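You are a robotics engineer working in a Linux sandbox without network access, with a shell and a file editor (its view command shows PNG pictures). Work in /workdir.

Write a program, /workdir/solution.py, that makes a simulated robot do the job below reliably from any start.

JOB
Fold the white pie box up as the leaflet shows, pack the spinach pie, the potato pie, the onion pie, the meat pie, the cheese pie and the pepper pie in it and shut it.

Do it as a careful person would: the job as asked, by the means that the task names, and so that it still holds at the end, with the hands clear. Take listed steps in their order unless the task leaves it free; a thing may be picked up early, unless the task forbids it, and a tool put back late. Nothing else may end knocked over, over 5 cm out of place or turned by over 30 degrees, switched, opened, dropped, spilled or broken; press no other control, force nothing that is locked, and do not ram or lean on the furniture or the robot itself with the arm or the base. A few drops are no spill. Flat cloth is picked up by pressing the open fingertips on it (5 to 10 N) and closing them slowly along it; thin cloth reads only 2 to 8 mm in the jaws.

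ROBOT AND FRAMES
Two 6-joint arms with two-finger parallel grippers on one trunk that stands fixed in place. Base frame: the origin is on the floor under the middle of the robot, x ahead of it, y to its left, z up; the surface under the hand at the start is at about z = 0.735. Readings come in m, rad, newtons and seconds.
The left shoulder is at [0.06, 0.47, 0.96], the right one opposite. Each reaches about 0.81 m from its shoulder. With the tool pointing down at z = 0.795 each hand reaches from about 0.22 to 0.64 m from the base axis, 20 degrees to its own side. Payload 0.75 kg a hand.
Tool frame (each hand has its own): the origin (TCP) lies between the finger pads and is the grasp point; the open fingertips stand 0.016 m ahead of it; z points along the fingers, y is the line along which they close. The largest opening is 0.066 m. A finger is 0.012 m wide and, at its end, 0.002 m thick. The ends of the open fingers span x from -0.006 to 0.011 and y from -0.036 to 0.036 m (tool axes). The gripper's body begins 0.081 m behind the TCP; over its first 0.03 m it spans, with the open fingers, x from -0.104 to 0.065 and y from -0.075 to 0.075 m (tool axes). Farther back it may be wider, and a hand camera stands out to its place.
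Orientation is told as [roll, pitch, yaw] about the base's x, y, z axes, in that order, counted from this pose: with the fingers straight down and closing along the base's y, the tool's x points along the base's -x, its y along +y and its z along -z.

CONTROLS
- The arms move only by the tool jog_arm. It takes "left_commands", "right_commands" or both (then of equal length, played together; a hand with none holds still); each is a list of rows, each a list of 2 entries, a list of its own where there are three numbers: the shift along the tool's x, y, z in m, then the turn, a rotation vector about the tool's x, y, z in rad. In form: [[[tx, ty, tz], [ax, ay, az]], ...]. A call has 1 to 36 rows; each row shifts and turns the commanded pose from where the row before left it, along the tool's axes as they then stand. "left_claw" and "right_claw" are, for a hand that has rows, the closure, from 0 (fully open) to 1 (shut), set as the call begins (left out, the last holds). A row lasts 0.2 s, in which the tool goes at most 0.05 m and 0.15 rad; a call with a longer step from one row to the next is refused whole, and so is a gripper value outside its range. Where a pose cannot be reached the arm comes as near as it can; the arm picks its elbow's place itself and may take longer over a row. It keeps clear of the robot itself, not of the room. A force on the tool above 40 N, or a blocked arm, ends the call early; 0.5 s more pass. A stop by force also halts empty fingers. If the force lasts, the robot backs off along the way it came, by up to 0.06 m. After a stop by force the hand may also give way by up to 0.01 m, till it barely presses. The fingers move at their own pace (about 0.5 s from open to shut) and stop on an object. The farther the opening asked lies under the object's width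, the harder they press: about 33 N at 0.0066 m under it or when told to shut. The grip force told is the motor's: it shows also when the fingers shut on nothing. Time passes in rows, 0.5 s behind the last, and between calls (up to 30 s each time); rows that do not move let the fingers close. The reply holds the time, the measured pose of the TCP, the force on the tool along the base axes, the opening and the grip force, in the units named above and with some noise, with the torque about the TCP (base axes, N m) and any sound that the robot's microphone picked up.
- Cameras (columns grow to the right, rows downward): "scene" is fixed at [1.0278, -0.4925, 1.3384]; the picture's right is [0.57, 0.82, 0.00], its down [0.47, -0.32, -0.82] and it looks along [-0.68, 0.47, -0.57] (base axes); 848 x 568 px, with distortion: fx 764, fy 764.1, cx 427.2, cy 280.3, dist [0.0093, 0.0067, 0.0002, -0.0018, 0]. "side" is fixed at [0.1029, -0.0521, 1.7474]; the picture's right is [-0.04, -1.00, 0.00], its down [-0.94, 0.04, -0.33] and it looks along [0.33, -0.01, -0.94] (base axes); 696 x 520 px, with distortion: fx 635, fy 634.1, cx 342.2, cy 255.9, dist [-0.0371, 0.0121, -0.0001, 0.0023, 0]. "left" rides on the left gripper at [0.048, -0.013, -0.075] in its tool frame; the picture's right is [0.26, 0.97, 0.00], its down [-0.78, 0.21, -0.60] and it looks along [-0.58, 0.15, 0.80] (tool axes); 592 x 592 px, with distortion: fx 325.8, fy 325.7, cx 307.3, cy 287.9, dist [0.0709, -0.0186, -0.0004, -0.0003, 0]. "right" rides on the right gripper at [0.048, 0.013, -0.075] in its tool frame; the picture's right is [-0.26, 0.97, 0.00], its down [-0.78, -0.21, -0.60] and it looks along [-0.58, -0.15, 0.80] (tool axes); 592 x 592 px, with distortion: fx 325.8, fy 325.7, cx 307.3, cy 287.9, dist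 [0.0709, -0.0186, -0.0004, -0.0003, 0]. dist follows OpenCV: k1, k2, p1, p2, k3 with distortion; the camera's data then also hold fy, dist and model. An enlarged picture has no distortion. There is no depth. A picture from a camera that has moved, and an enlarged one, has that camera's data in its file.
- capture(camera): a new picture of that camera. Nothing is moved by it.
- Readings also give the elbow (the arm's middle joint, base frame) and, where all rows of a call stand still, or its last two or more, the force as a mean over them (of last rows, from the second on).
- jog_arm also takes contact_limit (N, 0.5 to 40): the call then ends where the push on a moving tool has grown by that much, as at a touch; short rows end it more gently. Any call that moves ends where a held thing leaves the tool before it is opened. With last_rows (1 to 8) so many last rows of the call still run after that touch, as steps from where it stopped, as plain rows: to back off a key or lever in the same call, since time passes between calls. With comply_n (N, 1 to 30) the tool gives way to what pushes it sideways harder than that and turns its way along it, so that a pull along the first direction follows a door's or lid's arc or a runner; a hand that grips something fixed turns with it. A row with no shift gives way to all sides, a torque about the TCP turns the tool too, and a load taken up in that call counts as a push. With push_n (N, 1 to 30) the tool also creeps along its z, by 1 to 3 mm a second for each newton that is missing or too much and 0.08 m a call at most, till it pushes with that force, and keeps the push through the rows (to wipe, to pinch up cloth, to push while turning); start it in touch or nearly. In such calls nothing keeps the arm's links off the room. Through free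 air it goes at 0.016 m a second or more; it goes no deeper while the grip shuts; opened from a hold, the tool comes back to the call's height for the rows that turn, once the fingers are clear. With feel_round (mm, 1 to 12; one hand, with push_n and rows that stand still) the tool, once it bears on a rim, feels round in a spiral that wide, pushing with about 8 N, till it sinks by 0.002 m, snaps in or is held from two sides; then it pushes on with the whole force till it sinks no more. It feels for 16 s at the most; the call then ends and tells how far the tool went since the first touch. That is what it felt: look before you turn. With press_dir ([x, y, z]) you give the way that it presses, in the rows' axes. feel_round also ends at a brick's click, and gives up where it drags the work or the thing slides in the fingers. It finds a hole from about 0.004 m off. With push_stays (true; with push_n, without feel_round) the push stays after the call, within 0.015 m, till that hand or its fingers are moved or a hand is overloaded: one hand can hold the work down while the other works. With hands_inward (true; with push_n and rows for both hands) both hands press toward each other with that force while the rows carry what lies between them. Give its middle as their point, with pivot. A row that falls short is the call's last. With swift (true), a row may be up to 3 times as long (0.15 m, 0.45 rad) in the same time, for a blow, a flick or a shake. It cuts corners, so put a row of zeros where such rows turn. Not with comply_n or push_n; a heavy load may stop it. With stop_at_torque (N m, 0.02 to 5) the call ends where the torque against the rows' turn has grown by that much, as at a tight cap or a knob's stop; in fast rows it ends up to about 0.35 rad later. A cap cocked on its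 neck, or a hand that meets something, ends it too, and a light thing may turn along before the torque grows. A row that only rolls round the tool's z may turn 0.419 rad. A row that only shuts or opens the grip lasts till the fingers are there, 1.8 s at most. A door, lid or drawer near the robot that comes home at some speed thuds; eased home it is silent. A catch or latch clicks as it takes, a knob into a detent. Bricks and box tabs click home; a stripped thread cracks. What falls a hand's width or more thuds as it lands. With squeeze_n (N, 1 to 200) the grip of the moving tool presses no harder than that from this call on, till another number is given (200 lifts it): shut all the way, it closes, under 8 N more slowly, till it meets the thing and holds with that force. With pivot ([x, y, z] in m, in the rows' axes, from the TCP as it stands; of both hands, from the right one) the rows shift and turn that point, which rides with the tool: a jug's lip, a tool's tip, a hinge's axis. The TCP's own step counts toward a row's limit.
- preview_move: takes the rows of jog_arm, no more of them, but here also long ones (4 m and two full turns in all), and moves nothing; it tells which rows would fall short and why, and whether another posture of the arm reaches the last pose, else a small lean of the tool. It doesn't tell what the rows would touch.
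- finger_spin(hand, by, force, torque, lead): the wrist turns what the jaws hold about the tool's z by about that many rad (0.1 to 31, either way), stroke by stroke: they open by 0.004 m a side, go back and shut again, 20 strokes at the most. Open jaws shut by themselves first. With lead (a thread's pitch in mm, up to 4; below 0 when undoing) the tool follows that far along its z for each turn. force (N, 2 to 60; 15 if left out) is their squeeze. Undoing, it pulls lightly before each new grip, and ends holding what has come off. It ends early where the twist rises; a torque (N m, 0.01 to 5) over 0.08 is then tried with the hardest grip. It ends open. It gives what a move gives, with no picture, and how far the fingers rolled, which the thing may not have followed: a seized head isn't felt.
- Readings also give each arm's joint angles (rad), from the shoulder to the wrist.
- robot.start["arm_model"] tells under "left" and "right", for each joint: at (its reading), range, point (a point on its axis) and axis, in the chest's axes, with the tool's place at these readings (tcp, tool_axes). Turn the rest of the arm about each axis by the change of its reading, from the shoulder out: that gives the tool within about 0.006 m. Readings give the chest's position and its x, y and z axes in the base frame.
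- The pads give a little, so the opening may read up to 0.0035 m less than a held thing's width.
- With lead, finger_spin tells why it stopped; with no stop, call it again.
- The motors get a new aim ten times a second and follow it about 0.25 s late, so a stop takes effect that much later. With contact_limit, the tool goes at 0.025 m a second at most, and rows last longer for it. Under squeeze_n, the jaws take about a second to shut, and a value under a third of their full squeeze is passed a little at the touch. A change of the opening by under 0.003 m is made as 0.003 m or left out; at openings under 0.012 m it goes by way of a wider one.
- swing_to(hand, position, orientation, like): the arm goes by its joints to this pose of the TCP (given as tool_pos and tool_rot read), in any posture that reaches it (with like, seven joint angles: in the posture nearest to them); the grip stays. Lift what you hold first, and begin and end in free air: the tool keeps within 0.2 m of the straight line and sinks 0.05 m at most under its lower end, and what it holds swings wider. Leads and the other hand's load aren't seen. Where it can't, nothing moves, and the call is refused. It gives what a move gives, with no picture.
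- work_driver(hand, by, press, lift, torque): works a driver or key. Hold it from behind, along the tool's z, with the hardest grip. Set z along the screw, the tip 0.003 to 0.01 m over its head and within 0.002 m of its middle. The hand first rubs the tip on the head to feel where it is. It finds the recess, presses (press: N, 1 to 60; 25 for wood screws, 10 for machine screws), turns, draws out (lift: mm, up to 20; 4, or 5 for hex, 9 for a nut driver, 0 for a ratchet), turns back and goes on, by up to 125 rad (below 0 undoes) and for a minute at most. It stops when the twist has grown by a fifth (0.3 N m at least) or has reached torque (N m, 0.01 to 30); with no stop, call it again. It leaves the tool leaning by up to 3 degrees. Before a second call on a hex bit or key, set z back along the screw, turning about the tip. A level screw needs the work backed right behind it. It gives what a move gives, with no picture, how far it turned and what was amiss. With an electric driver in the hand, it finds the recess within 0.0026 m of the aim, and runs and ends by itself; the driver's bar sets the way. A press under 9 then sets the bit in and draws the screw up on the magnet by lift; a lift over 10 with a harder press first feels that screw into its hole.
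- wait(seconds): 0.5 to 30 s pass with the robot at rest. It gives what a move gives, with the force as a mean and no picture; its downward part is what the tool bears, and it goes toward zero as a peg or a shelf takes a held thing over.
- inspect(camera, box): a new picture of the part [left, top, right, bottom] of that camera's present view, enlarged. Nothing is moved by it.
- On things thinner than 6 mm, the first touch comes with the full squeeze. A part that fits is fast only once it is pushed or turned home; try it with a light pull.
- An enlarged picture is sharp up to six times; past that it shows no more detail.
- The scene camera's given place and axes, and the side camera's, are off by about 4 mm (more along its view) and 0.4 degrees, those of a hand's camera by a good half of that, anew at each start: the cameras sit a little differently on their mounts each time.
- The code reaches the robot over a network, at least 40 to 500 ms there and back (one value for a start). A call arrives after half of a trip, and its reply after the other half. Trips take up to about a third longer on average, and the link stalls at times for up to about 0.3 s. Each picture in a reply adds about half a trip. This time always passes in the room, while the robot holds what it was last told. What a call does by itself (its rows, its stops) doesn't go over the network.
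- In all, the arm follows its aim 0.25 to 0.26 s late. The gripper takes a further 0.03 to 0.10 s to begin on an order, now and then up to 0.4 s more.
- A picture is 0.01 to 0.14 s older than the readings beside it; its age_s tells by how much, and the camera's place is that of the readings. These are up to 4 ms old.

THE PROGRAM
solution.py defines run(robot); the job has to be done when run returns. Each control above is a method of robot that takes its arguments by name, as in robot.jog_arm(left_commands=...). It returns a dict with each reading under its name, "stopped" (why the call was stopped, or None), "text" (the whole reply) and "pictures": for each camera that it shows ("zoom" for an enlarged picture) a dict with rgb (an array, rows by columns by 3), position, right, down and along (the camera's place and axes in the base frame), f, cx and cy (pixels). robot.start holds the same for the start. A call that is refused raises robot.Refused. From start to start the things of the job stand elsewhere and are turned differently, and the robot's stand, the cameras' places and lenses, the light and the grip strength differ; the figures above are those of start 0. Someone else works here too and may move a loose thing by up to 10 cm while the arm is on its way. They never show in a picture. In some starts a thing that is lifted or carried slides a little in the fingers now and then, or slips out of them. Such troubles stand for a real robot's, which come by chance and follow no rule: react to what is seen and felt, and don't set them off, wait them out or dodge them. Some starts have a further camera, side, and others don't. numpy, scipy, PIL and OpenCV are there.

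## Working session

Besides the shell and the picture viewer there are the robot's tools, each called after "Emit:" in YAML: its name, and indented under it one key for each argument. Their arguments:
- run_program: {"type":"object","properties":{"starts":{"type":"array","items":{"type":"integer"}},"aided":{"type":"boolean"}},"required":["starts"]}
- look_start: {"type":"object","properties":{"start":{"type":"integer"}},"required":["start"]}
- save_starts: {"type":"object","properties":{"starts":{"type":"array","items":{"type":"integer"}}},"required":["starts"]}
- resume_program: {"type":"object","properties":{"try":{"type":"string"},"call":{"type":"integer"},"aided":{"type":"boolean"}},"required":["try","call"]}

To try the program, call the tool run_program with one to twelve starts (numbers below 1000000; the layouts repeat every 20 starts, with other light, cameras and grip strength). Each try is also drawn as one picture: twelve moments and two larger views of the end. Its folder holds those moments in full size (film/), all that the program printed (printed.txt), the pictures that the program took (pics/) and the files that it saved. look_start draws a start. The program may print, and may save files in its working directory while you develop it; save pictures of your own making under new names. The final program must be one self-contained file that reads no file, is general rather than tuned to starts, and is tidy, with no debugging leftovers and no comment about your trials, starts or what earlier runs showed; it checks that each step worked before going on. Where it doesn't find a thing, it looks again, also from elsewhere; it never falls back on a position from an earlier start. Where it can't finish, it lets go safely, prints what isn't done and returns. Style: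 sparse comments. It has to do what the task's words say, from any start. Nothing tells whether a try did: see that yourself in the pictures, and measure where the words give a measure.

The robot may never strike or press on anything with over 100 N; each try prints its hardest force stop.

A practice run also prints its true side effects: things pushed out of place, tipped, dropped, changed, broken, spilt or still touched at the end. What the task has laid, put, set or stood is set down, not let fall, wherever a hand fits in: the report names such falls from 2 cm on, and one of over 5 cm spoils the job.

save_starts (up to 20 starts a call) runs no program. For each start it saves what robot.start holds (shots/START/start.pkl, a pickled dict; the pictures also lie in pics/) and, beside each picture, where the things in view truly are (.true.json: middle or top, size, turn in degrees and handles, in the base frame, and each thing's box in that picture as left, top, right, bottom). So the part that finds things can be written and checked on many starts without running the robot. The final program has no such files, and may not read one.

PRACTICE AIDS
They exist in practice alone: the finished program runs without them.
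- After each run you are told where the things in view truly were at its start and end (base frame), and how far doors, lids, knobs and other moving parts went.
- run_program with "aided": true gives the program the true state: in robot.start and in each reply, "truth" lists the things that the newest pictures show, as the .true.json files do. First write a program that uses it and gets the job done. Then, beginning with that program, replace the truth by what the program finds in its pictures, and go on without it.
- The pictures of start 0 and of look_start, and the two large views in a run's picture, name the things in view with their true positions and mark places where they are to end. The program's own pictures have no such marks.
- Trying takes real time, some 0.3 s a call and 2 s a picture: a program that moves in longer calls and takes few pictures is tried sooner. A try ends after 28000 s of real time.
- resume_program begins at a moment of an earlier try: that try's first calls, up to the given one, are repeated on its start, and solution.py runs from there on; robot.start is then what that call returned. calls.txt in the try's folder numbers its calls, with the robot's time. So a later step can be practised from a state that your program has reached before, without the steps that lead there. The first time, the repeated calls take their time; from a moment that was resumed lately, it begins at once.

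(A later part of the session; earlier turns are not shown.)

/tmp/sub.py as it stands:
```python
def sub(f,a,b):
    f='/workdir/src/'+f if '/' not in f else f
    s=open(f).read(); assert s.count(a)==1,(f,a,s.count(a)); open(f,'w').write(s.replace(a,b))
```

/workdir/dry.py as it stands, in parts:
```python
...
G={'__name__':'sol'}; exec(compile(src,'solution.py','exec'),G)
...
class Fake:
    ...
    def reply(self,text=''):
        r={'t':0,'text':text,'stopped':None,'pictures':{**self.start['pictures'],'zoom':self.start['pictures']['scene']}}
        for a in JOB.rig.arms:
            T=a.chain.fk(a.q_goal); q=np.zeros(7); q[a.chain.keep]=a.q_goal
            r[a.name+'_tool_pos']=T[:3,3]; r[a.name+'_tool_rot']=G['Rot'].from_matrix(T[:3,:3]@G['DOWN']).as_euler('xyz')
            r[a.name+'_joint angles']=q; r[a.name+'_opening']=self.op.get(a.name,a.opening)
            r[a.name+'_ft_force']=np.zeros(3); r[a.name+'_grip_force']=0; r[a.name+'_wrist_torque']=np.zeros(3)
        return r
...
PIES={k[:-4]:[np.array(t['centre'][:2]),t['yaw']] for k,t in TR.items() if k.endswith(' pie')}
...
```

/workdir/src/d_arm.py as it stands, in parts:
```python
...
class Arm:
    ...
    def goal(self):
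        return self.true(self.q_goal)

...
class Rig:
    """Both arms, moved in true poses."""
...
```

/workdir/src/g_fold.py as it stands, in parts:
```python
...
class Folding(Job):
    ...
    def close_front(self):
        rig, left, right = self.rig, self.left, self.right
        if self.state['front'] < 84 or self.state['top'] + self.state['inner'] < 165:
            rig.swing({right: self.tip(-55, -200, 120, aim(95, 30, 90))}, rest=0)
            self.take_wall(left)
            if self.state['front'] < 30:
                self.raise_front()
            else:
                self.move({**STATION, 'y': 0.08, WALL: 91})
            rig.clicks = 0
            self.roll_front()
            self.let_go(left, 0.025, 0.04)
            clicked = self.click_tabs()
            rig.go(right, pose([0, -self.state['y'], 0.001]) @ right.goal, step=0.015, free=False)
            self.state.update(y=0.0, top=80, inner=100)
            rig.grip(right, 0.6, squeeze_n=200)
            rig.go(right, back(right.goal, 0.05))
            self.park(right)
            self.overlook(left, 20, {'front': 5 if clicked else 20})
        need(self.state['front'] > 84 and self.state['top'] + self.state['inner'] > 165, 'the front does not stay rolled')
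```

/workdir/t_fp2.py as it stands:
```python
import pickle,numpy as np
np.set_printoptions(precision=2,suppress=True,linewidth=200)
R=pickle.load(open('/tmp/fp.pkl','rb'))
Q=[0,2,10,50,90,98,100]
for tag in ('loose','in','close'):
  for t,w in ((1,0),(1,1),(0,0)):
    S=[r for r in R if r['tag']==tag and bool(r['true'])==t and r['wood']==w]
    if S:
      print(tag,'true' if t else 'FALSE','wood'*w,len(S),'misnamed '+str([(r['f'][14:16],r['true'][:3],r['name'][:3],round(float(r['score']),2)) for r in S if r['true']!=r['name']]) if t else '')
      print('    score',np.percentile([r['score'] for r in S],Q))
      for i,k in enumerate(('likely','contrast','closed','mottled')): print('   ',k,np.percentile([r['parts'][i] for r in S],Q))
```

```bash
cd /workdir && python3 - <<'E'
exec(open('/tmp/sub.py').read())
sub('g_fold.py',"{'front': 5 if clicked else 20}","{'front': 5} if clicked else dict.fromkeys(('front', 'top', 'inner'), 20)")
E
./build.sh; sed -n 1,60p dry.py
```

```text
# kinematic dry run: python3 dry.py [shot]
import os,sys,pickle,numpy as np
sys.path.insert(0,'/workdir'); import clear,tools
os.makedirs('/tmp/dry',exist_ok=True); os.chdir('/tmp/dry')
SHOT=int(sys.argv[1]) if len(sys.argv)>1 else 0
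src=open('/workdir/solution.py').read()
G={'__name__':'sol'}; exec(compile(src,'solution.py','exec'),G)
TR=tools.truth(SHOT)
class Refused(Exception): pass
class Fake:
    Refused=Refused; start=tools.load(SHOT); n=0; rows=0; pics=0; op={}
    def reply(self,text=''):
        r={'t':0,'text':text,'stopped':None,'pictures':{**self.start['pictures'],'zoom':self.start['pictures']['scene']}}
        for a in JOB.rig.arms:
            T=a.chain.fk(a.q_goal); q=np.zeros(7); q[a.chain.keep]=a.q_goal
            r[a.name+'_tool_pos']=T[:3,3]; r[a.name+'_tool_rot']=G['Rot'].from_matrix(T[:3,:3]@G['DOWN']).as_euler('xyz')
            r[a.name+'_joint angles']=q; r[a.name+'_opening']=self.op.get(a.name,a.opening)
            r[a.name+'_ft_force']=np.zeros(3); r[a.name+'_grip_force']=0; r[a.name+'_wrist_torque']=np.zeros(3)
        return r
    def jog_arm(self,**k):
        self.n+=1; self.rows+=max(len(k.get(h+'_commands',[])) for h in('left','right'))
        for h in('left','right'):
            if h+'_claw' in k: self.op[h]=0.066*(1-k[h+'_claw']) if k[h+'_claw']<1 else {3:0.04,40:0.008,12:0.008,6:0.015}.get(k.get('squeeze_n'),0.002)
        fr=sys._getframe(1); names=[]
        while fr: names.append(fr.f_code.co_name); fr=fr.f_back
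        return self.reply('click, click' if 'click_tabs' in names and 'left_commands' in k and 'right_commands' in k else '')
    def wait(self,**k): self.n+=1; return self.reply()
    def capture(self,**k): self.n+=1; self.pics+=1; return self.reply()
    inspect=capture
P=G['Packing']; _i=P.__init__
def init(self,robot):
    global JOB
    _i(self,robot); JOB=self
P.__init__=init
_r=G['restore']
def restore(robot,text):
    global JOB
    JOB=_r(robot,text); return JOB
G['restore']=restore
def quiet(*a,**k):
    if a and a[0] in('TROUBLE','STAGE'): print('#',*a)
for name in('checkpoint','peek','log_pies'): G[name]=lambda *a,**k:None
G['log']=quiet
B=TR['white pie box']; BLANK=G['flat_pose'](*B['centre'][:2],np.radians(B['yaw']))
G['find_blank']=lambda v:BLANK; G['fit_flat']=lambda v,C:(C,(np.zeros((99,3)),0,0),1); G['fit_mount']=lambda v,m,o:sys._getframe(1).f_locals['arm'].mount
G['Survey'].add=lambda *a:True; G['Survey'].solve=lambda *a:0
G['Job'].calibrate_fixed=lambda *a:None
G['table_edge']=lambda *a:float(os.environ.get('EDGE',0.415))
def look(self,*a,**k): f.n+=3; f.pics+=3
G['Job'].look=look
PIES={k[:-4]:[np.array(t['centre'][:2]),t['yaw']] for k,t in TR.items() if k.endswith(' pie')}
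class Counter:
    def __init__(s,*a): pass
    def make(s,k): return G['Pie'](k,G['PIES'][k][0],PIES[k][0],PIES[k][1],1.0,s)
    def pies(s,c,half,least): return [s.make(k) for k in PIES if np.abs(PIES[k][0]-c).max()<half]
    def fit(s,c): s.__class__.last=min(PIES,key=lambda k:np.linalg.norm(PIES[k][0]-c)); return s.make(s.last)
    def clutter(s,xy): return np.mean([np.linalg.norm(xy[0]-p[0],axis=1)<.027 for p in PIES.values()])*6
G['Counter']=Counter
_s=P.set_down
def set_down(self,goal): _s(self,goal); PIES[Counter.last][0]=G['apply'](goal,G['PIE_GRIP'])[:2]
```

```bash
cd /workdir && python3 - <<'E'
exec(open('/tmp/sub.py').read())
sub('/workdir/dry.py',"PIES[k][0],PIES[k][1],1.0,s)","PIES[k][0],G['PIE_FOOT'],PIES[k][1],1.0,s)")
sub('/workdir/dry.py',"    def wait(self,**k)","""    def swing_to(self,**k):
        self.n+=1; a=getattr(JOB,k['hand']); a.q_goal=np.array(k['like'])[a.chain.keep]; return self.reply()
    def wait(self,**k)""")
sub('/workdir/dry.py',"        fr=sys._getframe(1); names=[]\n","""        for a in JOB.rig.arms:
            if a.q_goal[2]<.6: print('ELBOW',a.name,a.q_goal.round(2),a.goal[:3,3].round(2))
        fr=sys._getframe(1); names=[]
""")
E
(OMP_NUM_THREADS=1 python3 dry.py 0 | cut -c1-150 > /tmp/d0.txt) & OMP_NUM_THREADS=1 python3 dry.py 14 | cut -c1-150 > /tmp/d14.txt; wait; grep -c . /tmp/d0.txt; grep 'ELBOW\|TROUBLE\|DONE\|EXC\|STOP' /tmp/d0.txt /tmp/d14.txt | head -30
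```

```text
60
/tmp/d0.txt:ELBOW left [1.01 0.99 0.55 0.   1.61 1.  ] [ 0.37 -0.02  0.89]
/tmp/d0.txt:DONE
/tmp/d14.txt:DONE
```

Emit:
run_program:
  starts: [60,62,73,74,75,77,78,79,67,50]
  aided: true

```text
start 60: the program ran to its end; ended at 996 s after 627 calls; force stops 0; side effects: none; picture: runs/091_start60/film.png
truly, at the start (base frame, m): white pie box middle [0.386, 0.025, 0.736], turned -16.0 degrees; spinach pie middle [0.39, -0.237, 0.75], turned -92.0 degrees; white pie box inside top [0.387, 0.027, 0.738], turned -16.0 degrees; potato pie middle [0.469, -0.232, 0.75], turned -83.0 degrees; onion pie middle [0.549, -0.227, 0.75], turned -74.0 degrees; meat pie middle [0.398, -0.317, 0.75], turned -92.0 degrees; cheese pie middle [0.478, -0.312, 0.75], turned -83.0 degrees; pepper pie middle [0.558, -0.306, 0.75], turned -74.0 degrees; white pie box left side middle [0.277, 0.056, 0.736], turned to 0.0 degrees (shut 90.0, open 0.0); white pie box left front ear middle [0.245, -0.06, 0.736], turned to 0.0 degrees (shut 90.0, open 0.0); white pie box front wall middle [0.355, -0.089, 0.736], turned to -0.0 degrees (shut 90.0, open 0.0); white pie box wall top middle [0.348, -0.113, 0.736], turned to 0.0 degrees (shut 90.0, open 0.0); white pie box inner wall middle [0.341, -0.136, 0.736], turned to 0.0 degrees (shut 90.0, open 0.0); bowl grommet middle [0.337, -0.45, 0.755], turned -90.0 degrees; white pie box left back ear middle [0.309, 0.169, 0.736], turned to 0.0 degrees (shut 90.0, open 0.0); brass shaft sleeve middle [0.332, -0.53, 0.775], turned -90.0 degrees
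truly, at the end (base frame, m): white pie box middle [0.386, -0.005, 0.736], turned 0.0 degrees; spinach pie middle [0.347, 0.05, 0.749], turned -92.0 degrees; white pie box inside top [0.386, -0.003, 0.738], turned 0.0 degrees; potato pie middle [0.42, 0.048, 0.749], turned -92.0 degrees; onion pie middle [0.341, -0.012, 0.749], turned -29.0 degrees; meat pie middle [0.418, -0.006, 0.749], turned -91.0 degrees; cheese pie middle [0.42, -0.058, 0.749], turned -92.0 degrees; pepper pie middle [0.35, -0.065, 0.749], turned -90.0 degrees; bowl grommet middle [0.337, -0.45, 0.755], turned -90.0 degrees; pierced wind cover middle [0.432, -0.455, 0.77], turned -90.0 degrees; baking tray middle [0.476, -0.272, 0.739], turned -86.0 degrees; brass shaft sleeve middle [0.332, -0.53, 0.775], turned -90.0 degrees; white pie box wall top middle [0.386, -0.098, 0.78], turned to 78.0 degrees (shut 90.0, open 0.0); white pie box left front ear middle [0.322, -0.098, 0.758], turned to 89.6 degrees (shut 90.0, open 0.0); white pie box front wall middle [0.386, -0.102, 0.758], turned to 89.5 degrees (shut 90.0, open 0.0); white pie box lid flap middle [0.386, -0.09, 0.766], turned to 87.4 degrees (shut 90.0, open 0.0)
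truly, parts that move: white pie box left side turns from 90 (shut) to 0 (open) degrees: 0 at the start, 0 to 139.5 on the way, 90.6 at the end; white pie box left front ear turns from 90 (shut) to 0 (open) degrees: 0 at the start, -7.2 to 150 on the way, 89.6 at the end; white pie box front wall turns from 90 (shut) to 0 (open) degrees: -0 at the start, -0 to 91.7 on the way, 89.5 at the end; white pie box wall top turns from 90 (shut) to 0 (open) degrees: 0 at the start, -0.2 to 80.1 on the way, 78 at the end; white pie box inner wall turns from 90 (shut) to 0 (open) degrees: 0 at the start, -0.8 to 121.2 on the way, 100.8 at the end; white pie box left back ear turns from 90 (shut) to 0 (open) degrees: 0 at the start, -1.5 to 159.6 on the way, 91.7 at the end; white pie box back wall turns from 90 (shut) to 0 (open) degrees: -0 at the start, -2.7 to 90.7 on the way, 87 at the end; white pie box left lid wing turns from 90 (shut) to 0 (open) degrees: 0 at the start, 0 to 172 on the way, 97.4 at the end
DONE

start 62: the program ran to its end; ended at 1041 s after 600 calls; force stops 0; side effects: none; picture: runs/091_start62/film.png
truly, at the start (base frame, m): white pie box middle [0.42, 0.02, 0.736], turned 21.0 degrees; spinach pie middle [0.378, -0.235, 0.75], turned -100.0 degrees; white pie box inside top [0.42, 0.022, 0.738], turned 21.0 degrees; potato pie middle [0.458, -0.241, 0.75], turned -91.0 degrees; onion pie middle [0.538, -0.247, 0.75], turned -82.0 degrees; meat pie middle [0.376, -0.316, 0.75], turned -100.0 degrees; cheese pie middle [0.456, -0.321, 0.75], turned -91.0 degrees; pepper pie middle [0.536, -0.327, 0.75], turned -82.0 degrees; white pie box left side middle [0.314, -0.02, 0.736], turned to 0.0 degrees (shut 90.0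, open 0.0); pierced wind cover middle [0.432, -0.455, 0.77], turned -90.0 degrees; white pie box left back ear middle [0.273, 0.09, 0.736], turned to 0.0 degrees (shut 90.0, open 0.0); bowl grommet middle [0.337, -0.45, 0.755], turned -90.0 degrees; brass shaft sleeve middle [0.332, -0.53, 0.775], turned -90.0 degrees; clay pipe bowl middle [0.412, -0.555, 0.772], turned -90.0 degrees; white pie box left front ear middle [0.358, -0.132, 0.736], turned to 0.0 degrees (shut 90.0, open 0.0); white pie box back wall middle [0.378, 0.131, 0.736], turned to -0.0 degrees (shut 90.0, open 0.0)
truly, at the end (base frame, m): white pie box middle [0.388, -0.012, 0.736], turned 0.0 degrees; spinach pie middle [0.352, 0.041, 0.749], turned -91.0 degrees; white pie box inside top [0.388, -0.01, 0.738], turned 0.0 degrees; potato pie middle [0.425, 0.042, 0.749], turned -91.0 degrees; onion pie middle [0.347, -0.018, 0.749], turned -32.0 degrees; meat pie middle [0.423, -0.014, 0.749], turned -90.0 degrees; cheese pie middle [0.422, -0.065, 0.749], turned -93.0 degrees; pepper pie middle [0.351, -0.069, 0.749], turned -92.0 degrees; bowl grommet middle [0.337, -0.45, 0.755], turned -90.0 degrees; pierced wind cover middle [0.432, -0.455, 0.77], turned -90.0 degrees; baking tray middle [0.459, -0.281, 0.739], turned -94.0 degrees; brass shaft sleeve middle [0.332, -0.53, 0.775], turned -90.0 degrees; white pie box wall top middle [0.388, -0.106, 0.78], turned to 79.0 degrees (shut 90.0, open 0.0); white pie box left front ear middle [0.324, -0.105, 0.758], turned to 89.6 degrees (shut 90.0, open 0.0); white pie box front wall middle [0.388, -0.109, 0.758], turned to 89.4 degrees (shut 90.0, open 0.0); clay pipe bowl middle [0.412, -0.555, 0.772], turned -90.0 degrees
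truly, parts that move: white pie box left side turns from 90 (shut) to 0 (open) degrees: 0 at the start, 0 to 141 on the way, 90.9 at the end; white pie box left back ear turns from 90 (shut) to 0 (open) degrees: 0 at the start, -0.6 to 158.7 on the way, 92.4 at the end; white pie box left front ear turns from 90 (shut) to 0 (open) degrees: 0 at the start, -10.5 to 148.6 on the way, 89.6 at the end; white pie box back wall turns from 90 (shut) to 0 (open) degrees: -0 at the start, -3.2 to 90.7 on the way, 38.6 at the end; white pie box front wall turns from 90 (shut) to 0 (open) degrees: -0 at the start, -0.7 to 91.4 on the way, 89.4 at the end; white pie box left lid wing turns from 90 (shut) to 0 (open) degrees: 0 at the start, 0 to 167.4 on the way, 95.6 at the end; white pie box lid turns from 90 (shut) to 0 (open) degrees: 0 at the start, -3.2 to 93 on the way, 93 at the end; white pie box right back ear turns from 90 (shut) to 0 (open) degrees: 0 at the start, -0.8 to 164.2 on the way, 93.8 at the end
DONE

start 73: the program ran to its end; ended at 312 s after 156 calls; force stops 0; side effects: none; picture: runs/091_start73/film.png
truly, at the start (base frame, m): white pie box middle [0.437, 0.024, 0.736], turned -1.0 degrees; spinach pie middle [0.407, -0.229, 0.75], turned -99.0 degrees; white pie box inside top [0.437, 0.026, 0.738], turned -1.0 degrees; potato pie middle [0.487, -0.234, 0.75], turned -90.0 degrees; onion pie middle [0.567, -0.24, 0.75], turned -81.0 degrees; meat pie middle [0.406, -0.31, 0.75], turned -99.0 degrees; cheese pie middle [0.486, -0.314, 0.75], turned -90.0 degrees; pepper pie middle [0.565, -0.319, 0.75], turned -81.0 degrees; bowl grommet middle [0.337, -0.45, 0.755], turned -90.0 degrees; pierced wind cover middle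 [0.432, -0.455, 0.77], turned -90.0 degrees; baking tray middle [0.488, -0.275, 0.739], turned -93.0 degrees; white pie box left side middle [0.323, 0.027, 0.736], turned to 0.0 degrees (shut 90.0, open 0.0); white pie box left back ear middle [0.326, 0.144, 0.736], turned to 0.0 degrees (shut 90.0, open 0.0); brass shaft sleeve middle [0.332, -0.53, 0.775], turned -90.0 degrees; white pie box inner wall middle [0.433, -0.143, 0.736], turned to 0.0 degrees (shut 90.0, open 0.0); white pie box back wall middle [0.439, 0.142, 0.736], turned to -0.0 degrees (shut 90.0, open 0.0)
truly, at the end (base frame, m): white pie box middle [0.437, 0.024, 0.736], turned -1.0 degrees; spinach pie middle [0.407, -0.229, 0.75], turned -99.0 degrees; white pie box inside top [0.437, 0.026, 0.738], turned -1.0 degrees; potato pie middle [0.487, -0.234, 0.75], turned -90.0 degrees; onion pie middle [0.567, -0.24, 0.75], turned -81.0 degrees; meat pie middle [0.406, -0.31, 0.75], turned -99.0 degrees; cheese pie middle [0.486, -0.314, 0.75], turned -90.0 degrees; pepper pie middle [0.565, -0.319, 0.75], turned -81.0 degrees; bowl grommet middle [0.337, -0.45, 0.755], turned -90.0 degrees; white pie box left lid wing middle [0.338, 0.261, 0.736], turned to 0.0 degrees (shut 90.0, open 0.0); white pie box lid flap middle [0.444, 0.364, 0.736], turned to 0.0 degrees (shut 90.0, open 0.0); pierced wind cover middle [0.432, -0.455, 0.77], turned -90.0 degrees; white pie box lid middle [0.442, 0.255, 0.736], turned to 0.0 degrees (shut 90.0, open 0.0); brass shaft sleeve middle [0.332, -0.53, 0.775], turned -90.0 degrees; baking tray middle [0.488, -0.275, 0.739], turned -93.0 degrees; clay pipe bowl middle [0.412, -0.555, 0.772], turned -90.0 degrees
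truly, parts that move: white pie box left side turns from 90 (shut) to 0 (open) degrees: 0 at the start, 0 to 0 on the way, 0 at the end; white pie box left back ear turns from 90 (shut) to 0 (open) degrees: 0 at the start, 0 to 0 on the way, 0 at the end; white pie box inner wall turns from 90 (shut) to 0 (open) degrees: 0 at the start, 0 to 0 on the way, 0 at the end; white pie box back wall turns from 90 (shut) to 0 (open) degrees: -0 at the start, -0 to -0 on the way, -0 at the end; white pie box left front ear turns from 90 (shut) to 0 (open) degrees: -0 at the start, -0 to -0 on the way, -0 at the end; white pie box front wall turns from 90 (shut) to 0 (open) degrees: -0 at the start, -0 to -0 on the way, -0 at the end; white pie box wall top turns from 90 (shut) to 0 (open) degrees: 0 at the start, 0 to 0 on the way, 0 at the end; white pie box left lid wing turns from 90 (shut) to 0 (open) degrees: 0 at the start, 0 to 0 on the way, 0 at the end
STOP 0 the flat box moved while it was measured

start 74: the program ran to its end; ended at 969 s after 583 calls; force stops 0; side effects: none; picture: runs/091_start74/film.png
truly, at the start (base frame, m): white pie box middle [0.384, 0.065, 0.736], turned 3.0 degrees; spinach pie middle [0.324, -0.207, 0.75], turned -97.0 degrees; white pie box inside top [0.384, 0.067, 0.738], turned 3.0 degrees; potato pie middle [0.404, -0.21, 0.75], turned -88.0 degrees; onion pie middle [0.484, -0.212, 0.75], turned -79.0 degrees; meat pie middle [0.325, -0.287, 0.75], turned -97.0 degrees; cheese pie middle [0.405, -0.29, 0.75], turned -88.0 degrees; pepper pie middle [0.485, -0.292, 0.75], turned -79.0 degrees; pierced wind cover middle [0.382, -0.405, 0.77], turned -90.0 degrees; clay pipe bowl middle [0.362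, -0.505, 0.772], turned -90.0 degrees; ash plate middle [0.492, -0.485, 0.751], turned -90.0 degrees; brass shaft sleeve middle [0.282, -0.48, 0.775], turned -90.0 degrees; bowl grommet middle [0.287, -0.4, 0.755], turned -90.0 degrees; white pie box left side middle [0.271, 0.06, 0.736], turned to 0.0 degrees (shut 90.0, open 0.0); baking tray middle [0.406, -0.25, 0.739], turned -91.0 degrees; white pie box front wall middle [0.39, -0.053, 0.736], turned to -0.0 degrees (shut 90.0, open 0.0)
truly, at the end (base frame, m): white pie box middle [0.387, -0.008, 0.736], turned -1.0 degrees; spinach pie middle [0.352, 0.047, 0.749], turned -93.0 degrees; white pie box inside top [0.387, -0.006, 0.738], turned -1.0 degrees; potato pie middle [0.424, 0.045, 0.749], turned -90.0 degrees; onion pie middle [0.352, -0.008, 0.749], turned -90.0 degrees; meat pie middle [0.422, -0.009, 0.749], turned -93.0 degrees; cheese pie middle [0.421, -0.064, 0.749], turned -90.0 degrees; pepper pie middle [0.351, -0.066, 0.749], turned -91.0 degrees; pierced wind cover middle [0.382, -0.405, 0.77], turned -90.0 degrees; bowl grommet middle [0.287, -0.4, 0.755], turned -90.0 degrees; brass shaft sleeve middle [0.282, -0.48, 0.775], turned -90.0 degrees; baking tray middle [0.406, -0.25, 0.739], turned -91.0 degrees; clay pipe bowl middle [0.362, -0.505, 0.772], turned -90.0 degrees; white pie box wall top middle [0.385, -0.102, 0.78], turned to 79.9 degrees (shut 90.0, open 0.0); white pie box left front ear middle [0.32, -0.1, 0.758], turned to 89.5 degrees (shut 90.0, open 0.0); white pie box front wall middle [0.385, -0.105, 0.758], turned to 89.4 degrees (shut 90.0, open 0.0)
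truly, parts that move: white pie box left side turns from 90 (shut) to 0 (open) degrees: 0 at the start, 0 to 140.6 on the way, 89.4 at the end; white pie box front wall turns from 90 (shut) to 0 (open) degrees: -0 at the start, -1.6 to 91.5 on the way, 89.4 at the end; white pie box left front ear turns from 90 (shut) to 0 (open) degrees: 0 at the start, -9.6 to 146.4 on the way, 89.5 at the end; white pie box back wall turns from 90 (shut) to 0 (open) degrees: -0 at the start, -3.6 to 90.7 on the way, 38.6 at the end; white pie box left back ear turns from 90 (shut) to 0 (open) degrees: 0 at the start, -0.6 to 158.6 on the way, 91.6 at the end; white pie box lid turns from 90 (shut) to 0 (open) degrees: 0 at the start, -3.1 to 92.6 on the way, 92.6 at the end; white pie box left lid wing turns from 90 (shut) to 0 (open) degrees: 0 at the start, 0 to 164.9 on the way, 93.2 at the end; white pie box right back ear turns from 90 (shut) to 0 (open) degrees: 0 at the start, -0.8 to 163.5 on the way, 93.5 at the end
DONE

start 75: the program ran to its end; ended at 1051 s after 616 calls; force stops 0; side effects: none; picture: runs/091_start75/film.png
truly, at the start (base frame, m): white pie box middle [0.481, 0.016, 0.736], turned -4.0 degrees; spinach pie middle [0.408, -0.245, 0.75], turned -94.0 degrees; white pie box inside top [0.481, 0.018, 0.738], turned -4.0 degrees; potato pie middle [0.488, -0.243, 0.75], turned -85.0 degrees; onion pie middle [0.568, -0.241, 0.75], turned -76.0 degrees; meat pie middle [0.414, -0.326, 0.75], turned -94.0 degrees; cheese pie middle [0.494, -0.323, 0.75], turned -85.0 degrees; pepper pie middle [0.574, -0.32, 0.75], turned -76.0 degrees; white pie box left side middle [0.368, 0.024, 0.736], turned to 0.0 degrees (shut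 90.0, open 0.0); white pie box left front ear middle [0.36, -0.096, 0.736], turned to 0.0 degrees (shut 90.0, open 0.0); pierced wind cover middle [0.432, -0.455, 0.77], turned -90.0 degrees; brass shaft sleeve middle [0.332, -0.53, 0.775], turned -90.0 degrees; bowl grommet middle [0.337, -0.45, 0.755], turned -90.0 degrees; clay pipe bowl middle [0.412, -0.555, 0.772], turned -90.0 degrees; white pie box left back ear middle [0.377, 0.141, 0.736], turned to 0.0 degrees (shut 90.0, open 0.0); white pie box front wall middle [0.473, -0.102, 0.736], turned to -0.0 degrees (shut 90.0, open 0.0)
truly, at the end (base frame, m): white pie box middle [0.388, -0.006, 0.736], turned -1.0 degrees; spinach pie middle [0.353, 0.051, 0.749], turned -89.0 degrees; white pie box inside top [0.388, -0.004, 0.738], turned -1.0 degrees; potato pie middle [0.426, 0.052, 0.749], turned -94.0 degrees; onion pie middle [0.352, -0.007, 0.749], turned -92.0 degrees; meat pie middle [0.424, -0.011, 0.749], turned -90.0 degrees; cheese pie middle [0.422, -0.06, 0.749], turned -90.0 degrees; pepper pie middle [0.352, -0.063, 0.749], turned -1.0 degrees; bowl grommet middle [0.337, -0.45, 0.755], turned -90.0 degrees; pierced wind cover middle [0.432, -0.455, 0.77], turned -90.0 degrees; brass shaft sleeve middle [0.332, -0.53, 0.775], turned -90.0 degrees; baking tray middle [0.492, -0.283, 0.739], turned -88.0 degrees; white pie box wall top middle [0.387, -0.1, 0.78], turned to 82.2 degrees (shut 90.0, open 0.0); clay pipe bowl middle [0.412, -0.555, 0.772], turned -90.0 degrees; white pie box left front ear middle [0.323, -0.099, 0.757], turned to 89.6 degrees (shut 90.0, open 0.0); white pie box front wall middle [0.387, -0.103, 0.758], turned to 89.4 degrees (shut 90.0, open 0.0)
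truly, parts that move: white pie box left side turns from 90 (shut) to 0 (open) degrees: 0 at the start, 0 to 140.5 on the way, 91 at the end; white pie box left front ear turns from 90 (shut) to 0 (open) degrees: 0 at the start, -9.4 to 144.5 on the way, 89.6 at the end; white pie box left back ear turns from 90 (shut) to 0 (open) degrees: 0 at the start, -0.5 to 158.9 on the way, 92.1 at the end; white pie box front wall turns from 90 (shut) to 0 (open) degrees: -0 at the start, -1.2 to 91.4 on the way, 89.4 at the end; white pie box wall top turns from 90 (shut) to 0 (open) degrees: 0 at the start, 0 to 96.6 on the way, 82.2 at the end; white pie box back wall turns from 90 (shut) to 0 (open) degrees: -0 at the start, -3.3 to 90.7 on the way, 38.6 at the end; white pie box left lid wing turns from 90 (shut) to 0 (open) degrees: 0 at the start, 0 to 171.7 on the way, 97.4 at the end; white pie box lid turns from 90 (shut) to 0 (open) degrees: 0 at the start, -3 to 93.4 on the way, 93.4 at the end
DONE

start 77: the program ran to its end; ended at 1176 s after 626 calls; force stops 0; side effects: spinach pie broken; picture: runs/091_start77/film.png
truly, at the start (base frame, m): white pie box middle [0.437, 0.036, 0.736], turned 23.0 degrees; spinach pie middle [0.403, -0.239, 0.75], turned -98.0 degrees; white pie box inside top [0.437, 0.038, 0.738], turned 23.0 degrees; potato pie middle [0.483, -0.242, 0.75], turned -89.0 degrees; onion pie middle [0.563, -0.246, 0.75], turned -80.0 degrees; meat pie middle [0.403, -0.319, 0.75], turned -98.0 degrees; cheese pie middle [0.483, -0.322, 0.75], turned -89.0 degrees; pepper pie middle [0.563, -0.326, 0.75], turned -80.0 degrees; white pie box left side middle [0.333, -0.008, 0.736], turned to 0.0 degrees (shut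 90.0, open 0.0); white pie box left back ear middle [0.288, 0.101, 0.736], turned to 0.0 degrees (shut 90.0, open 0.0); white pie box back wall middle [0.392, 0.145, 0.736], turned to -0.0 degrees (shut 90.0, open 0.0); white pie box left front ear middle [0.379, -0.119, 0.736], turned to 0.0 degrees (shut 90.0, open 0.0); white pie box front wall middle [0.483, -0.073, 0.736], turned to -0.0 degrees (shut 90.0, open 0.0); bowl grommet middle [0.337, -0.45, 0.755], turned -90.0 degrees; white pie box wall top middle [0.492, -0.096, 0.736], turned to 0.0 degrees (shut 90.0, open 0.0); pierced wind cover middle [0.432, -0.455, 0.77], turned -90.0 degrees
truly, at the end (base frame, m): white pie box middle [0.393, -0.007, 0.736], turned 0.0 degrees; spinach pie middle [0.355, 0.045, 0.749], turned -88.0 degrees; white pie box inside top [0.393, -0.005, 0.738], turned 0.0 degrees; potato pie middle [0.429, 0.045, 0.749], turned -90.0 degrees; onion pie middle [0.352, -0.012, 0.749], turned -30.0 degrees; meat pie middle [0.428, -0.009, 0.749], turned -89.0 degrees; cheese pie middle [0.429, -0.061, 0.749], turned -90.0 degrees; pepper pie middle [0.358, -0.066, 0.749], turned -90.0 degrees; bowl grommet middle [0.337, -0.45, 0.755], turned -90.0 degrees; pierced wind cover middle [0.432, -0.455, 0.77], turned -90.0 degrees; baking tray middle [0.485, -0.283, 0.739], turned -92.0 degrees; brass shaft sleeve middle [0.332, -0.53, 0.775], turned -90.0 degrees; white pie box wall top middle [0.393, -0.1, 0.78], turned to 80.0 degrees (shut 90.0, open 0.0); white pie box left front ear middle [0.329, -0.1, 0.758], turned to 89.5 degrees (shut 90.0, open 0.0); white pie box front wall middle [0.393, -0.104, 0.758], turned to 89.4 degrees (shut 90.0, open 0.0); clay pipe bowl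 middle [0.412, -0.555, 0.772], turned -90.0 degrees
truly, parts that move: white pie box left side turns from 90 (shut) to 0 (open) degrees: 0 at the start, 0 to 141.2 on the way, 89.5 at the end; white pie box left back ear turns from 90 (shut) to 0 (open) degrees: 0 at the start, -0.6 to 159.5 on the way, 91.1 at the end; white pie box back wall turns from 90 (shut) to 0 (open) degrees: -0 at the start, -3.8 to 90.7 on the way, 87.1 at the end; white pie box left front ear turns from 90 (shut) to 0 (open) degrees: 0 at the start, -10.9 to 148.7 on the way, 89.5 at the end; white pie box front wall turns from 90 (shut) to 0 (open) degrees: -0 at the start, -2.4 to 91.4 on the way, 89.4 at the end; white pie box wall top turns from 90 (shut) to 0 (open) degrees: 0 at the start, 0 to 90.3 on the way, 80 at the end; white pie box inner wall turns from 90 (shut) to 0 (open) degrees: 0 at the start, 0 to 110.8 on the way, 98.9 at the end; white pie box right side turns from 90 (shut) to 0 (open) degrees: 0 at the start, 0 to 139.6 on the way, 89.5 at the end
DONE

start 78: the program ran to its end; ended at 1117 s after 608 calls; force stops 0; side effects: none; picture: runs/091_start78/film.png
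truly, at the start (base frame, m): white pie box middle [0.424, 0.072, 0.736], turned -14.0 degrees; spinach pie middle [0.289, -0.256, 0.75], turned -91.0 degrees; white pie box inside top [0.424, 0.074, 0.738], turned -14.0 degrees; potato pie middle [0.369, -0.25, 0.75], turned -82.0 degrees; onion pie middle [0.448, -0.244, 0.75], turned -73.0 degrees; meat pie middle [0.299, -0.336, 0.75], turned -91.0 degrees; cheese pie middle [0.379, -0.329, 0.75], turned -82.0 degrees; pepper pie middle [0.458, -0.323, 0.75], turned -73.0 degrees; white pie box front wall middle [0.396, -0.043, 0.736], turned to -0.0 degrees (shut 90.0, open 0.0); white pie box left front ear middle [0.286, -0.018, 0.736], turned to -0.0 degrees (shut 90.0, open 0.0); baking tray middle [0.375, -0.29, 0.739], turned -85.0 degrees; white pie box wall top middle [0.39, -0.067, 0.736], turned to 0.0 degrees (shut 90.0, open 0.0); white pie box left side middle [0.314, 0.099, 0.736], turned to 0.0 degrees (shut 90.0, open 0.0); pierced wind cover middle [0.382, -0.455, 0.77], turned -90.0 degrees; white pie box inner wall middle [0.384, -0.091, 0.736], turned to 0.0 degrees (shut 90.0, open 0.0); bowl grommet middle [0.287, -0.45, 0.755], turned -90.0 degrees
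truly, at the end (base frame, m): white pie box middle [0.384, -0.011, 0.736], turned -1.0 degrees; spinach pie middle [0.351, 0.042, 0.749], turned -92.0 degrees; white pie box inside top [0.384, -0.01, 0.738], turned -1.0 degrees; potato pie middle [0.42, 0.04, 0.749], turned -88.0 degrees; onion pie middle [0.346, -0.018, 0.749], turned -28.0 degrees; meat pie middle [0.42, -0.014, 0.749], turned -91.0 degrees; cheese pie middle [0.418, -0.067, 0.749], turned -89.0 degrees; pepper pie middle [0.348, -0.069, 0.749], turned -93.0 degrees; baking tray middle [0.375, -0.29, 0.739], turned -85.0 degrees; pierced wind cover middle [0.382, -0.455, 0.77], turned -90.0 degrees; bowl grommet middle [0.287, -0.45, 0.755], turned -90.0 degrees; brass shaft sleeve middle [0.282, -0.53, 0.775], turned -90.0 degrees; white pie box wall top middle [0.383, -0.105, 0.78], turned to 79.5 degrees (shut 90.0, open 0.0); clay pipe bowl middle [0.362, -0.555, 0.772], turned -90.0 degrees; white pie box left front ear middle [0.318, -0.104, 0.758], turned to 89.5 degrees (shut 90.0, open 0.0); white pie box front wall middle [0.383, -0.108, 0.758], turned to 89.4 degrees (shut 90.0, open 0.0)
truly, parts that move: white pie box front wall turns from 90 (shut) to 0 (open) degrees: -0 at the start, -0 to 91.5 on the way, 89.4 at the end; white pie box left front ear turns from 90 (shut) to 0 (open) degrees: -0 at the start, -9.4 to 149.9 on the way, 89.5 at the end; white pie box wall top turns from 90 (shut) to 0 (open) degrees: 0 at the start, -0.1 to 87.2 on the way, 79.5 at the end; white pie box left side turns from 90 (shut) to 0 (open) degrees: 0 at the start, 0 to 140.5 on the way, 89.5 at the end; white pie box inner wall turns from 90 (shut) to 0 (open) degrees: 0 at the start, 0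 to 110.7 on the way, 99.4 at the end; white pie box left back ear turns from 90 (shut) to 0 (open) degrees: 0 at the start, -1.5 to 160.5 on the way, 91.1 at the end; white pie box back wall turns from 90 (shut) to 0 (open) degrees: -0 at the start, -4.8 to 90.8 on the way, 87.1 at the end; white pie box left lid wing turns from 90 (shut) to 0 (open) degrees: 0 at the start, 0 to 171 on the way, 95.9 at the end
DONE

start 79: the program ran to its end; ended at 1043 s after 656 calls; force stops 0; side effects: none; picture: runs/091_start79/film.png
truly, at the start (base frame, m): white pie box middle [0.389, 0.064, 0.736], turned 6.0 degrees; spinach pie middle [0.385, -0.242, 0.75], turned -100.0 degrees; white pie box inside top [0.388, 0.065, 0.738], turned 6.0 degrees; potato pie middle [0.464, -0.248, 0.75], turned -91.0 degrees; onion pie middle [0.544, -0.254, 0.75], turned -82.0 degrees; meat pie middle [0.383, -0.322, 0.75], turned -100.0 degrees; cheese pie middle [0.462, -0.328, 0.75], turned -91.0 degrees; pepper pie middle [0.542, -0.333, 0.75], turned -82.0 degrees; bowl grommet middle [0.337, -0.45, 0.755], turned -90.0 degrees; pierced wind cover middle [0.432, -0.455, 0.77], turned -90.0 degrees; baking tray middle [0.465, -0.288, 0.739], turned -94.0 degrees; brass shaft sleeve middle [0.332, -0.53, 0.775], turned -90.0 degrees; white pie box left side middle [0.276, 0.052, 0.736], turned to 0.0 degrees (shut 90.0, open 0.0); white pie box left front ear middle [0.289, -0.068, 0.736], turned to -0.0 degrees (shut 90.0, open 0.0); clay pipe bowl middle [0.412, -0.555, 0.772], turned -90.0 degrees; white pie box front wall middle [0.401, -0.054, 0.736], turned to -0.0 degrees (shut 90.0, open 0.0)
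truly, at the end (base frame, m): white pie box middle [0.389, -0.01, 0.736], turned -1.0 degrees; spinach pie middle [0.351, 0.045, 0.749], turned -91.0 degrees; white pie box inside top [0.389, -0.008, 0.738], turned -1.0 degrees; potato pie middle [0.423, 0.044, 0.749], turned -92.0 degrees; onion pie middle [0.346, -0.013, 0.749], turned -30.0 degrees; meat pie middle [0.421, -0.011, 0.749], turned -91.0 degrees; cheese pie middle [0.421, -0.063, 0.749], turned -93.0 degrees; pepper pie middle [0.351, -0.066, 0.749], turned -92.0 degrees; bowl grommet middle [0.337, -0.45, 0.755], turned -90.0 degrees; pierced wind cover middle [0.432, -0.455, 0.77], turned -90.0 degrees; baking tray middle [0.465, -0.288, 0.739], turned -94.0 degrees; brass shaft sleeve middle [0.332, -0.53, 0.775], turned -90.0 degrees; white pie box wall top middle [0.387, -0.103, 0.78], turned to 82.9 degrees (shut 90.0, open 0.0); white pie box left front ear middle [0.322, -0.102, 0.758], turned to 89.5 degrees (shut 90.0, open 0.0); white pie box front wall middle [0.387, -0.106, 0.758], turned to 89.4 degrees (shut 90.0, open 0.0); clay pipe bowl middle [0.412, -0.555, 0.772], turned -90.0 degrees
truly, parts that move: white pie box left side turns from 90 (shut) to 0 (open) degrees: 0 at the start, 0 to 140.7 on the way, 89.5 at the end; white pie box left front ear turns from 90 (shut) to 0 (open) degrees: -0 at the start, -9.7 to 150.5 on the way, 89.5 at the end; white pie box front wall turns from 90 (shut) to 0 (open) degrees: -0 at the start, -1.4 to 91.1 on the way, 89.4 at the end; white pie box inner wall turns from 90 (shut) to 0 (open) degrees: 0 at the start, 0 to 109.5 on the way, 96 at the end; white pie box left back ear turns from 90 (shut) to 0 (open) degrees: 0 at the start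, -0.6 to 162 on the way, 90.8 at the end; white pie box back wall turns from 90 (shut) to 0 (open) degrees: -0 at the start, -2.9 to 90.8 on the way, 87.1 at the end; white pie box left lid wing turns from 90 (shut) to 0 (open) degrees: 0 at the start, 0 to 170 on the way, 94.6 at the end; white pie box lid turns from 90 (shut) to 0 (open) degrees: 0 at the start, -3.2 to 94.8 on the way, 94.8 at the end
DONE

start 67: the program ran to its end; ended at 973 s after 600 calls; force stops 0; side effects: none; picture: runs/091_start67/film.png
truly, at the start (base frame, m): white pie box middle [0.439, 0.042, 0.736], turned 3.0 degrees; spinach pie middle [0.48, -0.206, 0.75], turned -96.0 degrees; white pie box inside top [0.439, 0.043, 0.738], turned 3.0 degrees; potato pie middle [0.56, -0.206, 0.75], turned -87.0 degrees; onion pie middle [0.64, -0.207, 0.75], turned -78.0 degrees; meat pie middle [0.484, -0.286, 0.75], turned -96.0 degrees; cheese pie middle [0.564, -0.286, 0.75], turned -87.0 degrees; pepper pie middle [0.644, -0.286, 0.75], turned -78.0 degrees; bowl grommet middle [0.387, -0.4, 0.755], turned -90.0 degrees; pierced wind cover middle [0.482, -0.405, 0.77], turned -90.0 degrees; white pie box left side middle [0.326, 0.035, 0.736], turned to 0.0 degrees (shut 90.0, open 0.0); brass shaft sleeve middle [0.382, -0.48, 0.775], turned -90.0 degrees; baking tray middle [0.564, -0.246, 0.739], turned -90.0 degrees; white pie box inner wall middle [0.448, -0.126, 0.736], turned to 0.0 degrees (shut 90.0, open 0.0); clay pipe bowl middle [0.462, -0.505, 0.772], turned -90.0 degrees; white pie box wall top middle [0.447, -0.101, 0.736], turned to 0.0 degrees (shut 90.0, open 0.0)
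truly, at the end (base frame, m): white pie box middle [0.392, -0.01, 0.736], turned -1.0 degrees; spinach pie middle [0.357, 0.044, 0.749], turned -93.0 degrees; white pie box inside top [0.392, -0.008, 0.738], turned -1.0 degrees; potato pie middle [0.427, 0.042, 0.749], turned -93.0 degrees; onion pie middle [0.352, -0.014, 0.749], turned -30.0 degrees; meat pie middle [0.426, -0.014, 0.749], turned -91.0 degrees; cheese pie middle [0.428, -0.064, 0.749], turned -93.0 degrees; pepper pie middle [0.355, -0.066, 0.749], turned -4.0 degrees; bowl grommet middle [0.387, -0.4, 0.755], turned -90.0 degrees; brass shaft sleeve middle [0.382, -0.48, 0.775], turned -90.0 degrees; pierced wind cover middle [0.482, -0.405, 0.77], turned -90.0 degrees; clay pipe bowl middle [0.462, -0.505, 0.772], turned -90.0 degrees; white pie box wall top middle [0.391, -0.104, 0.78], turned to 79.9 degrees (shut 90.0, open 0.0); white pie box left front ear middle [0.326, -0.102, 0.758], turned to 89.6 degrees (shut 90.0, open 0.0); white pie box front wall middle [0.391, -0.107, 0.758], turned to 89.4 degrees (shut 90.0, open 0.0); white pie box inner wall middle [0.391, -0.1, 0.76], turned to 99.0 degrees (shut 90.0, open 0.0)
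truly, parts that move: white pie box left side turns from 90 (shut) to 0 (open) degrees: 0 at the start, 0 to 140.8 on the way, 90.6 at the end; white pie box inner wall turns from 90 (shut) to 0 (open) degrees: 0 at the start, 0 to 110.7 on the way, 99 at the end; white pie box wall top turns from 90 (shut) to 0 (open) degrees: 0 at the start, 0 to 83.4 on the way, 79.9 at the end; white pie box left front ear turns from 90 (shut) to 0 (open) degrees: -0 at the start, -10.1 to 149.4 on the way, 89.6 at the end; white pie box left back ear turns from 90 (shut) to 0 (open) degrees: 0 at the start, -0.5 to 161 on the way, 92.5 at the end; white pie box front wall turns from 90 (shut) to 0 (open) degrees: -0 at the start, -0 to 91.5 on the way, 89.4 at the end; white pie box back wall turns from 90 (shut) to 0 (open) degrees: -0 at the start, -3.1 to 90.7 on the way, 38.2 at the end; white pie box right back ear turns from 90 (shut) to 0 (open) degrees: 0 at the start, -0.8 to 165.5 on the way, 93.1 at the end
DONE

start 50: the program ran to its end; ended at 1197 s after 609 calls; force stops 0; side effects: none; picture: runs/091_start50/film.png
truly, at the start (base frame, m): white pie box middle [0.447, 0.036, 0.736], turned 16.0 degrees; spinach pie middle [0.331, -0.232, 0.75], turned -100.0 degrees; white pie box inside top [0.447, 0.038, 0.738], turned 16.0 degrees; potato pie middle [0.411, -0.239, 0.75], turned -91.0 degrees; onion pie middle [0.491, -0.245, 0.75], turned -82.0 degrees; meat pie middle [0.329, -0.312, 0.75], turned -100.0 degrees; cheese pie middle [0.408, -0.319, 0.75], turned -91.0 degrees; pepper pie middle [0.488, -0.325, 0.75], turned -82.0 degrees; bowl grommet middle [0.337, -0.45, 0.755], turned -90.0 degrees; baking tray middle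 [0.411, -0.279, 0.739], turned -94.0 degrees; pierced wind cover middle [0.432, -0.455, 0.77], turned -90.0 degrees; brass shaft sleeve middle [0.332, -0.53, 0.775], turned -90.0 degrees; white pie box left side middle [0.339, 0.004, 0.736], turned to 0.0 degrees (shut 90.0, open 0.0); white pie box left front ear middle [0.373, -0.111, 0.736], turned to -0.0 degrees (shut 90.0, open 0.0); clay pipe bowl middle [0.412, -0.555, 0.772], turned -90.0 degrees; white pie box left back ear middle [0.306, 0.117, 0.736], turned to 0.0 degrees (shut 90.0, open 0.0)
truly, at the end (base frame, m): white pie box middle [0.379, -0.015, 0.736], turned -2.0 degrees; white pie box inside top [0.379, -0.013, 0.738], turned -2.0 degrees; onion pie middle [0.343, -0.016, 0.749], turned -94.0 degrees; cheese pie middle [0.413, -0.071, 0.749], turned -91.0 degrees; pepper pie middle [0.342, -0.071, 0.749], turned -93.0 degrees; bowl grommet middle [0.337, -0.45, 0.755], turned -90.0 degrees; baking tray middle [0.411, -0.279, 0.739], turned -95.0 degrees; pierced wind cover middle [0.432, -0.455, 0.77], turned -90.0 degrees; brass shaft sleeve middle [0.332, -0.53, 0.775], turned -90.0 degrees; white pie box wall top middle [0.377, -0.108, 0.78], turned to 80.7 degrees (shut 90.0, open 0.0); white pie box left front ear middle [0.313, -0.106, 0.758], turned to 89.6 degrees (shut 90.0, open 0.0); white pie box front wall middle [0.377, -0.111, 0.758], turned to 89.4 degrees (shut 90.0, open 0.0); clay pipe bowl middle [0.412, -0.555, 0.772], turned -90.0 degrees; white pie box inner wall middle [0.377, -0.104, 0.759], turned to 98.2 degrees (shut 90.0, open 0.0); white pie box lid flap middle [0.377, -0.1, 0.76], turned to 86.1 degrees (shut 90.0, open 0.0); white pie box right front ear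 middle [0.441, -0.11, 0.758], turned to 89.5 degrees (shut 90.0, open 0.0)
truly, parts that move: white pie box left side turns from 90 (shut) to 0 (open) degrees: 0 at the start, 0 to 140.4 on the way, 90.5 at the end; white pie box left front ear turns from 90 (shut) to 0 (open) degrees: -0 at the start, -9.1 to 146.5 on the way, 89.6 at the end; white pie box left back ear turns from 90 (shut) to 0 (open) degrees: 0 at the start, -0.6 to 159.8 on the way, 91.9 at the end; white pie box front wall turns from 90 (shut) to 0 (open) degrees: -0 at the start, -0 to 91.4 on the way, 89.4 at the end; white pie box wall top turns from 90 (shut) to 0 (open) degrees: 0 at the start, 0 to 88.3 on the way, 80.7 at the end; white pie box inner wall turns from 90 (shut) to 0 (open) degrees: 0 at the start, 0 to 110 on the way, 98.2 at the end; white pie box back wall turns from 90 (shut) to 0 (open) degrees: -0 at the start, -3 to 89.9 on the way, 87.6 at the end; white pie box left lid wing turns from 90 (shut) to 0 (open) degrees: 0 at the start, 0 to 171.2 on the way, 97.9 at the end
DONE
```

```bash
cd /workdir; grep -v '^ ' runs/091_start73/log.txt | cut -c1-150 | head -20; cat src/e_cal.py; grep -A9 'STAGE 7' runs/091_start77/log.txt | cut -c1-200; for r in 60 62 74 75 77 78 79 67 50; do echo $r $(grep -h 'TROUBLE\|STOPPED' runs/091_start$r/log.txt | cut -c1-60); done
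```

```text
STAGE 0 measuring the flat box
left 7 x=436 y=19 yaw=-1
TROUBLE the flat box moved while it was measured
left 7 x=433 y=20 yaw=-1
TROUBLE the flat box moved while it was measured
left 7 x=434 y=21 yaw=-1
TROUBLE the flat box moved while it was measured
left 7 x=434 y=20 yaw=-1
TROUBLE the flat box moved while it was measured


ERROR_SPREAD = np.array([0.03, 0.03, 0.03, 0.07, 0.07, 0.07] + [0.006] * 3 + [0.008] * 3 + [0.0004] * 3 + [0.004] * 3)


def flat_pose(x, y, yaw):
    return pose([x, y, TABLE + CARD / 2], rotv(EZ * yaw))


def place_of(T):
    return dict(x=T[0, 3], y=T[1, 3], yaw=np.degrees(np.arctan2(T[1, 0], T[0, 0])))


class Survey:
    """Finds the arms' errors, and the blank's place, from the hands' pictures of the flat blank."""

    def __init__(self, arms, blank):
        self.arms, self.blank, self.shots = arms, blank, []
        self.errors = np.zeros((len(arms), len(ERROR_SPREAD)))
        for arm, errors in zip(arms, self.errors):
            arm.set_errors(errors)

    def add(self, arm, view, guess):
        """Takes a picture in if the outline fits it."""
        C, (P, target, n), share = fit_flat(view, inv(arm.camera) @ guess)
        if share < 0.85 or len(P) < 80:
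            return False

        def misfit(x):
            return ((view.pixels(apply(C @ pose(x[:3], rotv(x[3:])), P)) - target) * n).sum(1)
        J = np.array([misfit(1e-5 * e) - misfit(-1e-5 * e) for e in np.eye(6)]).T / 2e-5
        centre = apply(inv(C), np.zeros(3))
        A = np.block([[np.eye(3), np.cross(np.eye(3), centre).T * -1], [np.zeros((3, 3)), np.eye(3)]])
        cov = np.linalg.inv(J.T @ J + np.eye(6)) + A @ np.diag([0.0005] * 3 + [0.002] * 3) ** 2 @ A.T
        self.shots.append((arm, arm.q.copy(), C, np.linalg.cholesky(np.linalg.inv(cov)).T))
        return True

    def solve(self):
        """Sets the arms' errors; gives how badly the worst picture agrees, in its own spreads."""
        x, y, yaw = place_of(self.blank).values()
        start = np.r_[self.errors.ravel(), x, y, np.radians(yaw)]

        def misfit(values):
            self.errors, self.blank = values[:-3].reshape(len(self.arms), -1), flat_pose(*values[-3:])
            for arm, errors in zip(self.arms, self.errors):
                arm.set_errors(errors * ERROR_SPREAD)
            out = [values[:-3], values[-3:] - start[-3:]]
            for arm, q, C, weight in self.shots:
                D = inv(arm.true(q) @ arm.mount @ C) @ self.blank
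                out.append(weight @ np.r_[D[:3, 3], logr(D[:3, :3])])
            return np.concatenate(out)
        fit = least_squares(misfit, start, loss='soft_l1', f_scale=2.5, x_scale='jac', max_nfev=15)
        return np.sqrt((misfit(fit.x)[len(start):].reshape(-1, 6) ** 2).mean(1)).max()
STAGE 7 packing the pies
look 382 r 1376 0.86 CHG x=-0 y=-0 yaw=-0 ERR x=-1 y=-6 yaw=-1
pies 383 in box
pies 385 loose che(0.96 479,-329 e-4,-7) pep(0.91 559,-333 e-4,-7) pot(0.88 482,-251 e-1,-9) spi(0.84 403,-245 e-0,-6) mea(0.83 398,-325 e-5,-6) oni(0.69 562,-255 e-1,-9)
pies 388 close 80 8 spi(0.73 403,-245 e0,-6)
pies 390 close 80 8 spi(0.72 403,-245 e0,-6)
gripped 0.0374 4.0 [1.79 2.03 0.1 ]
look 400 r 1130 0.87 CHG x=-0 y=-1 yaw=0 ERR x=-1 y=-7 yaw=-1
@ 404 down 0.0374 | x=391 y=-5 yaw=0 side-=88 heel-=93 back=39 ear-=90 front=89 top=80 inner=99 side+=89 wing-=95 heel+=95 ear+=90 lip=72
look 410 r 1375 0.86 CHG x=1 y=1 yaw=-0 ERR x=-1 y=-6 yaw=-1
60 TROUBLE a pie has moved TROUBLE the lid does not stay down
62 TROUBLE a pie has moved
74
75 TROUBLE the flat box moved while it was measured
77 TROUBLE a pie has moved TROUBLE the lid does not stay down
78 TROUBLE the lid does not stay down
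79 TROUBLE the left hand cannot reach [0.525, 0.352, 0.814] TROUBLE a pie has moved TROUBLE the lid does not stay down
67 TROUBLE a pie has moved
50 TROUBLE the lid does not stay down
```

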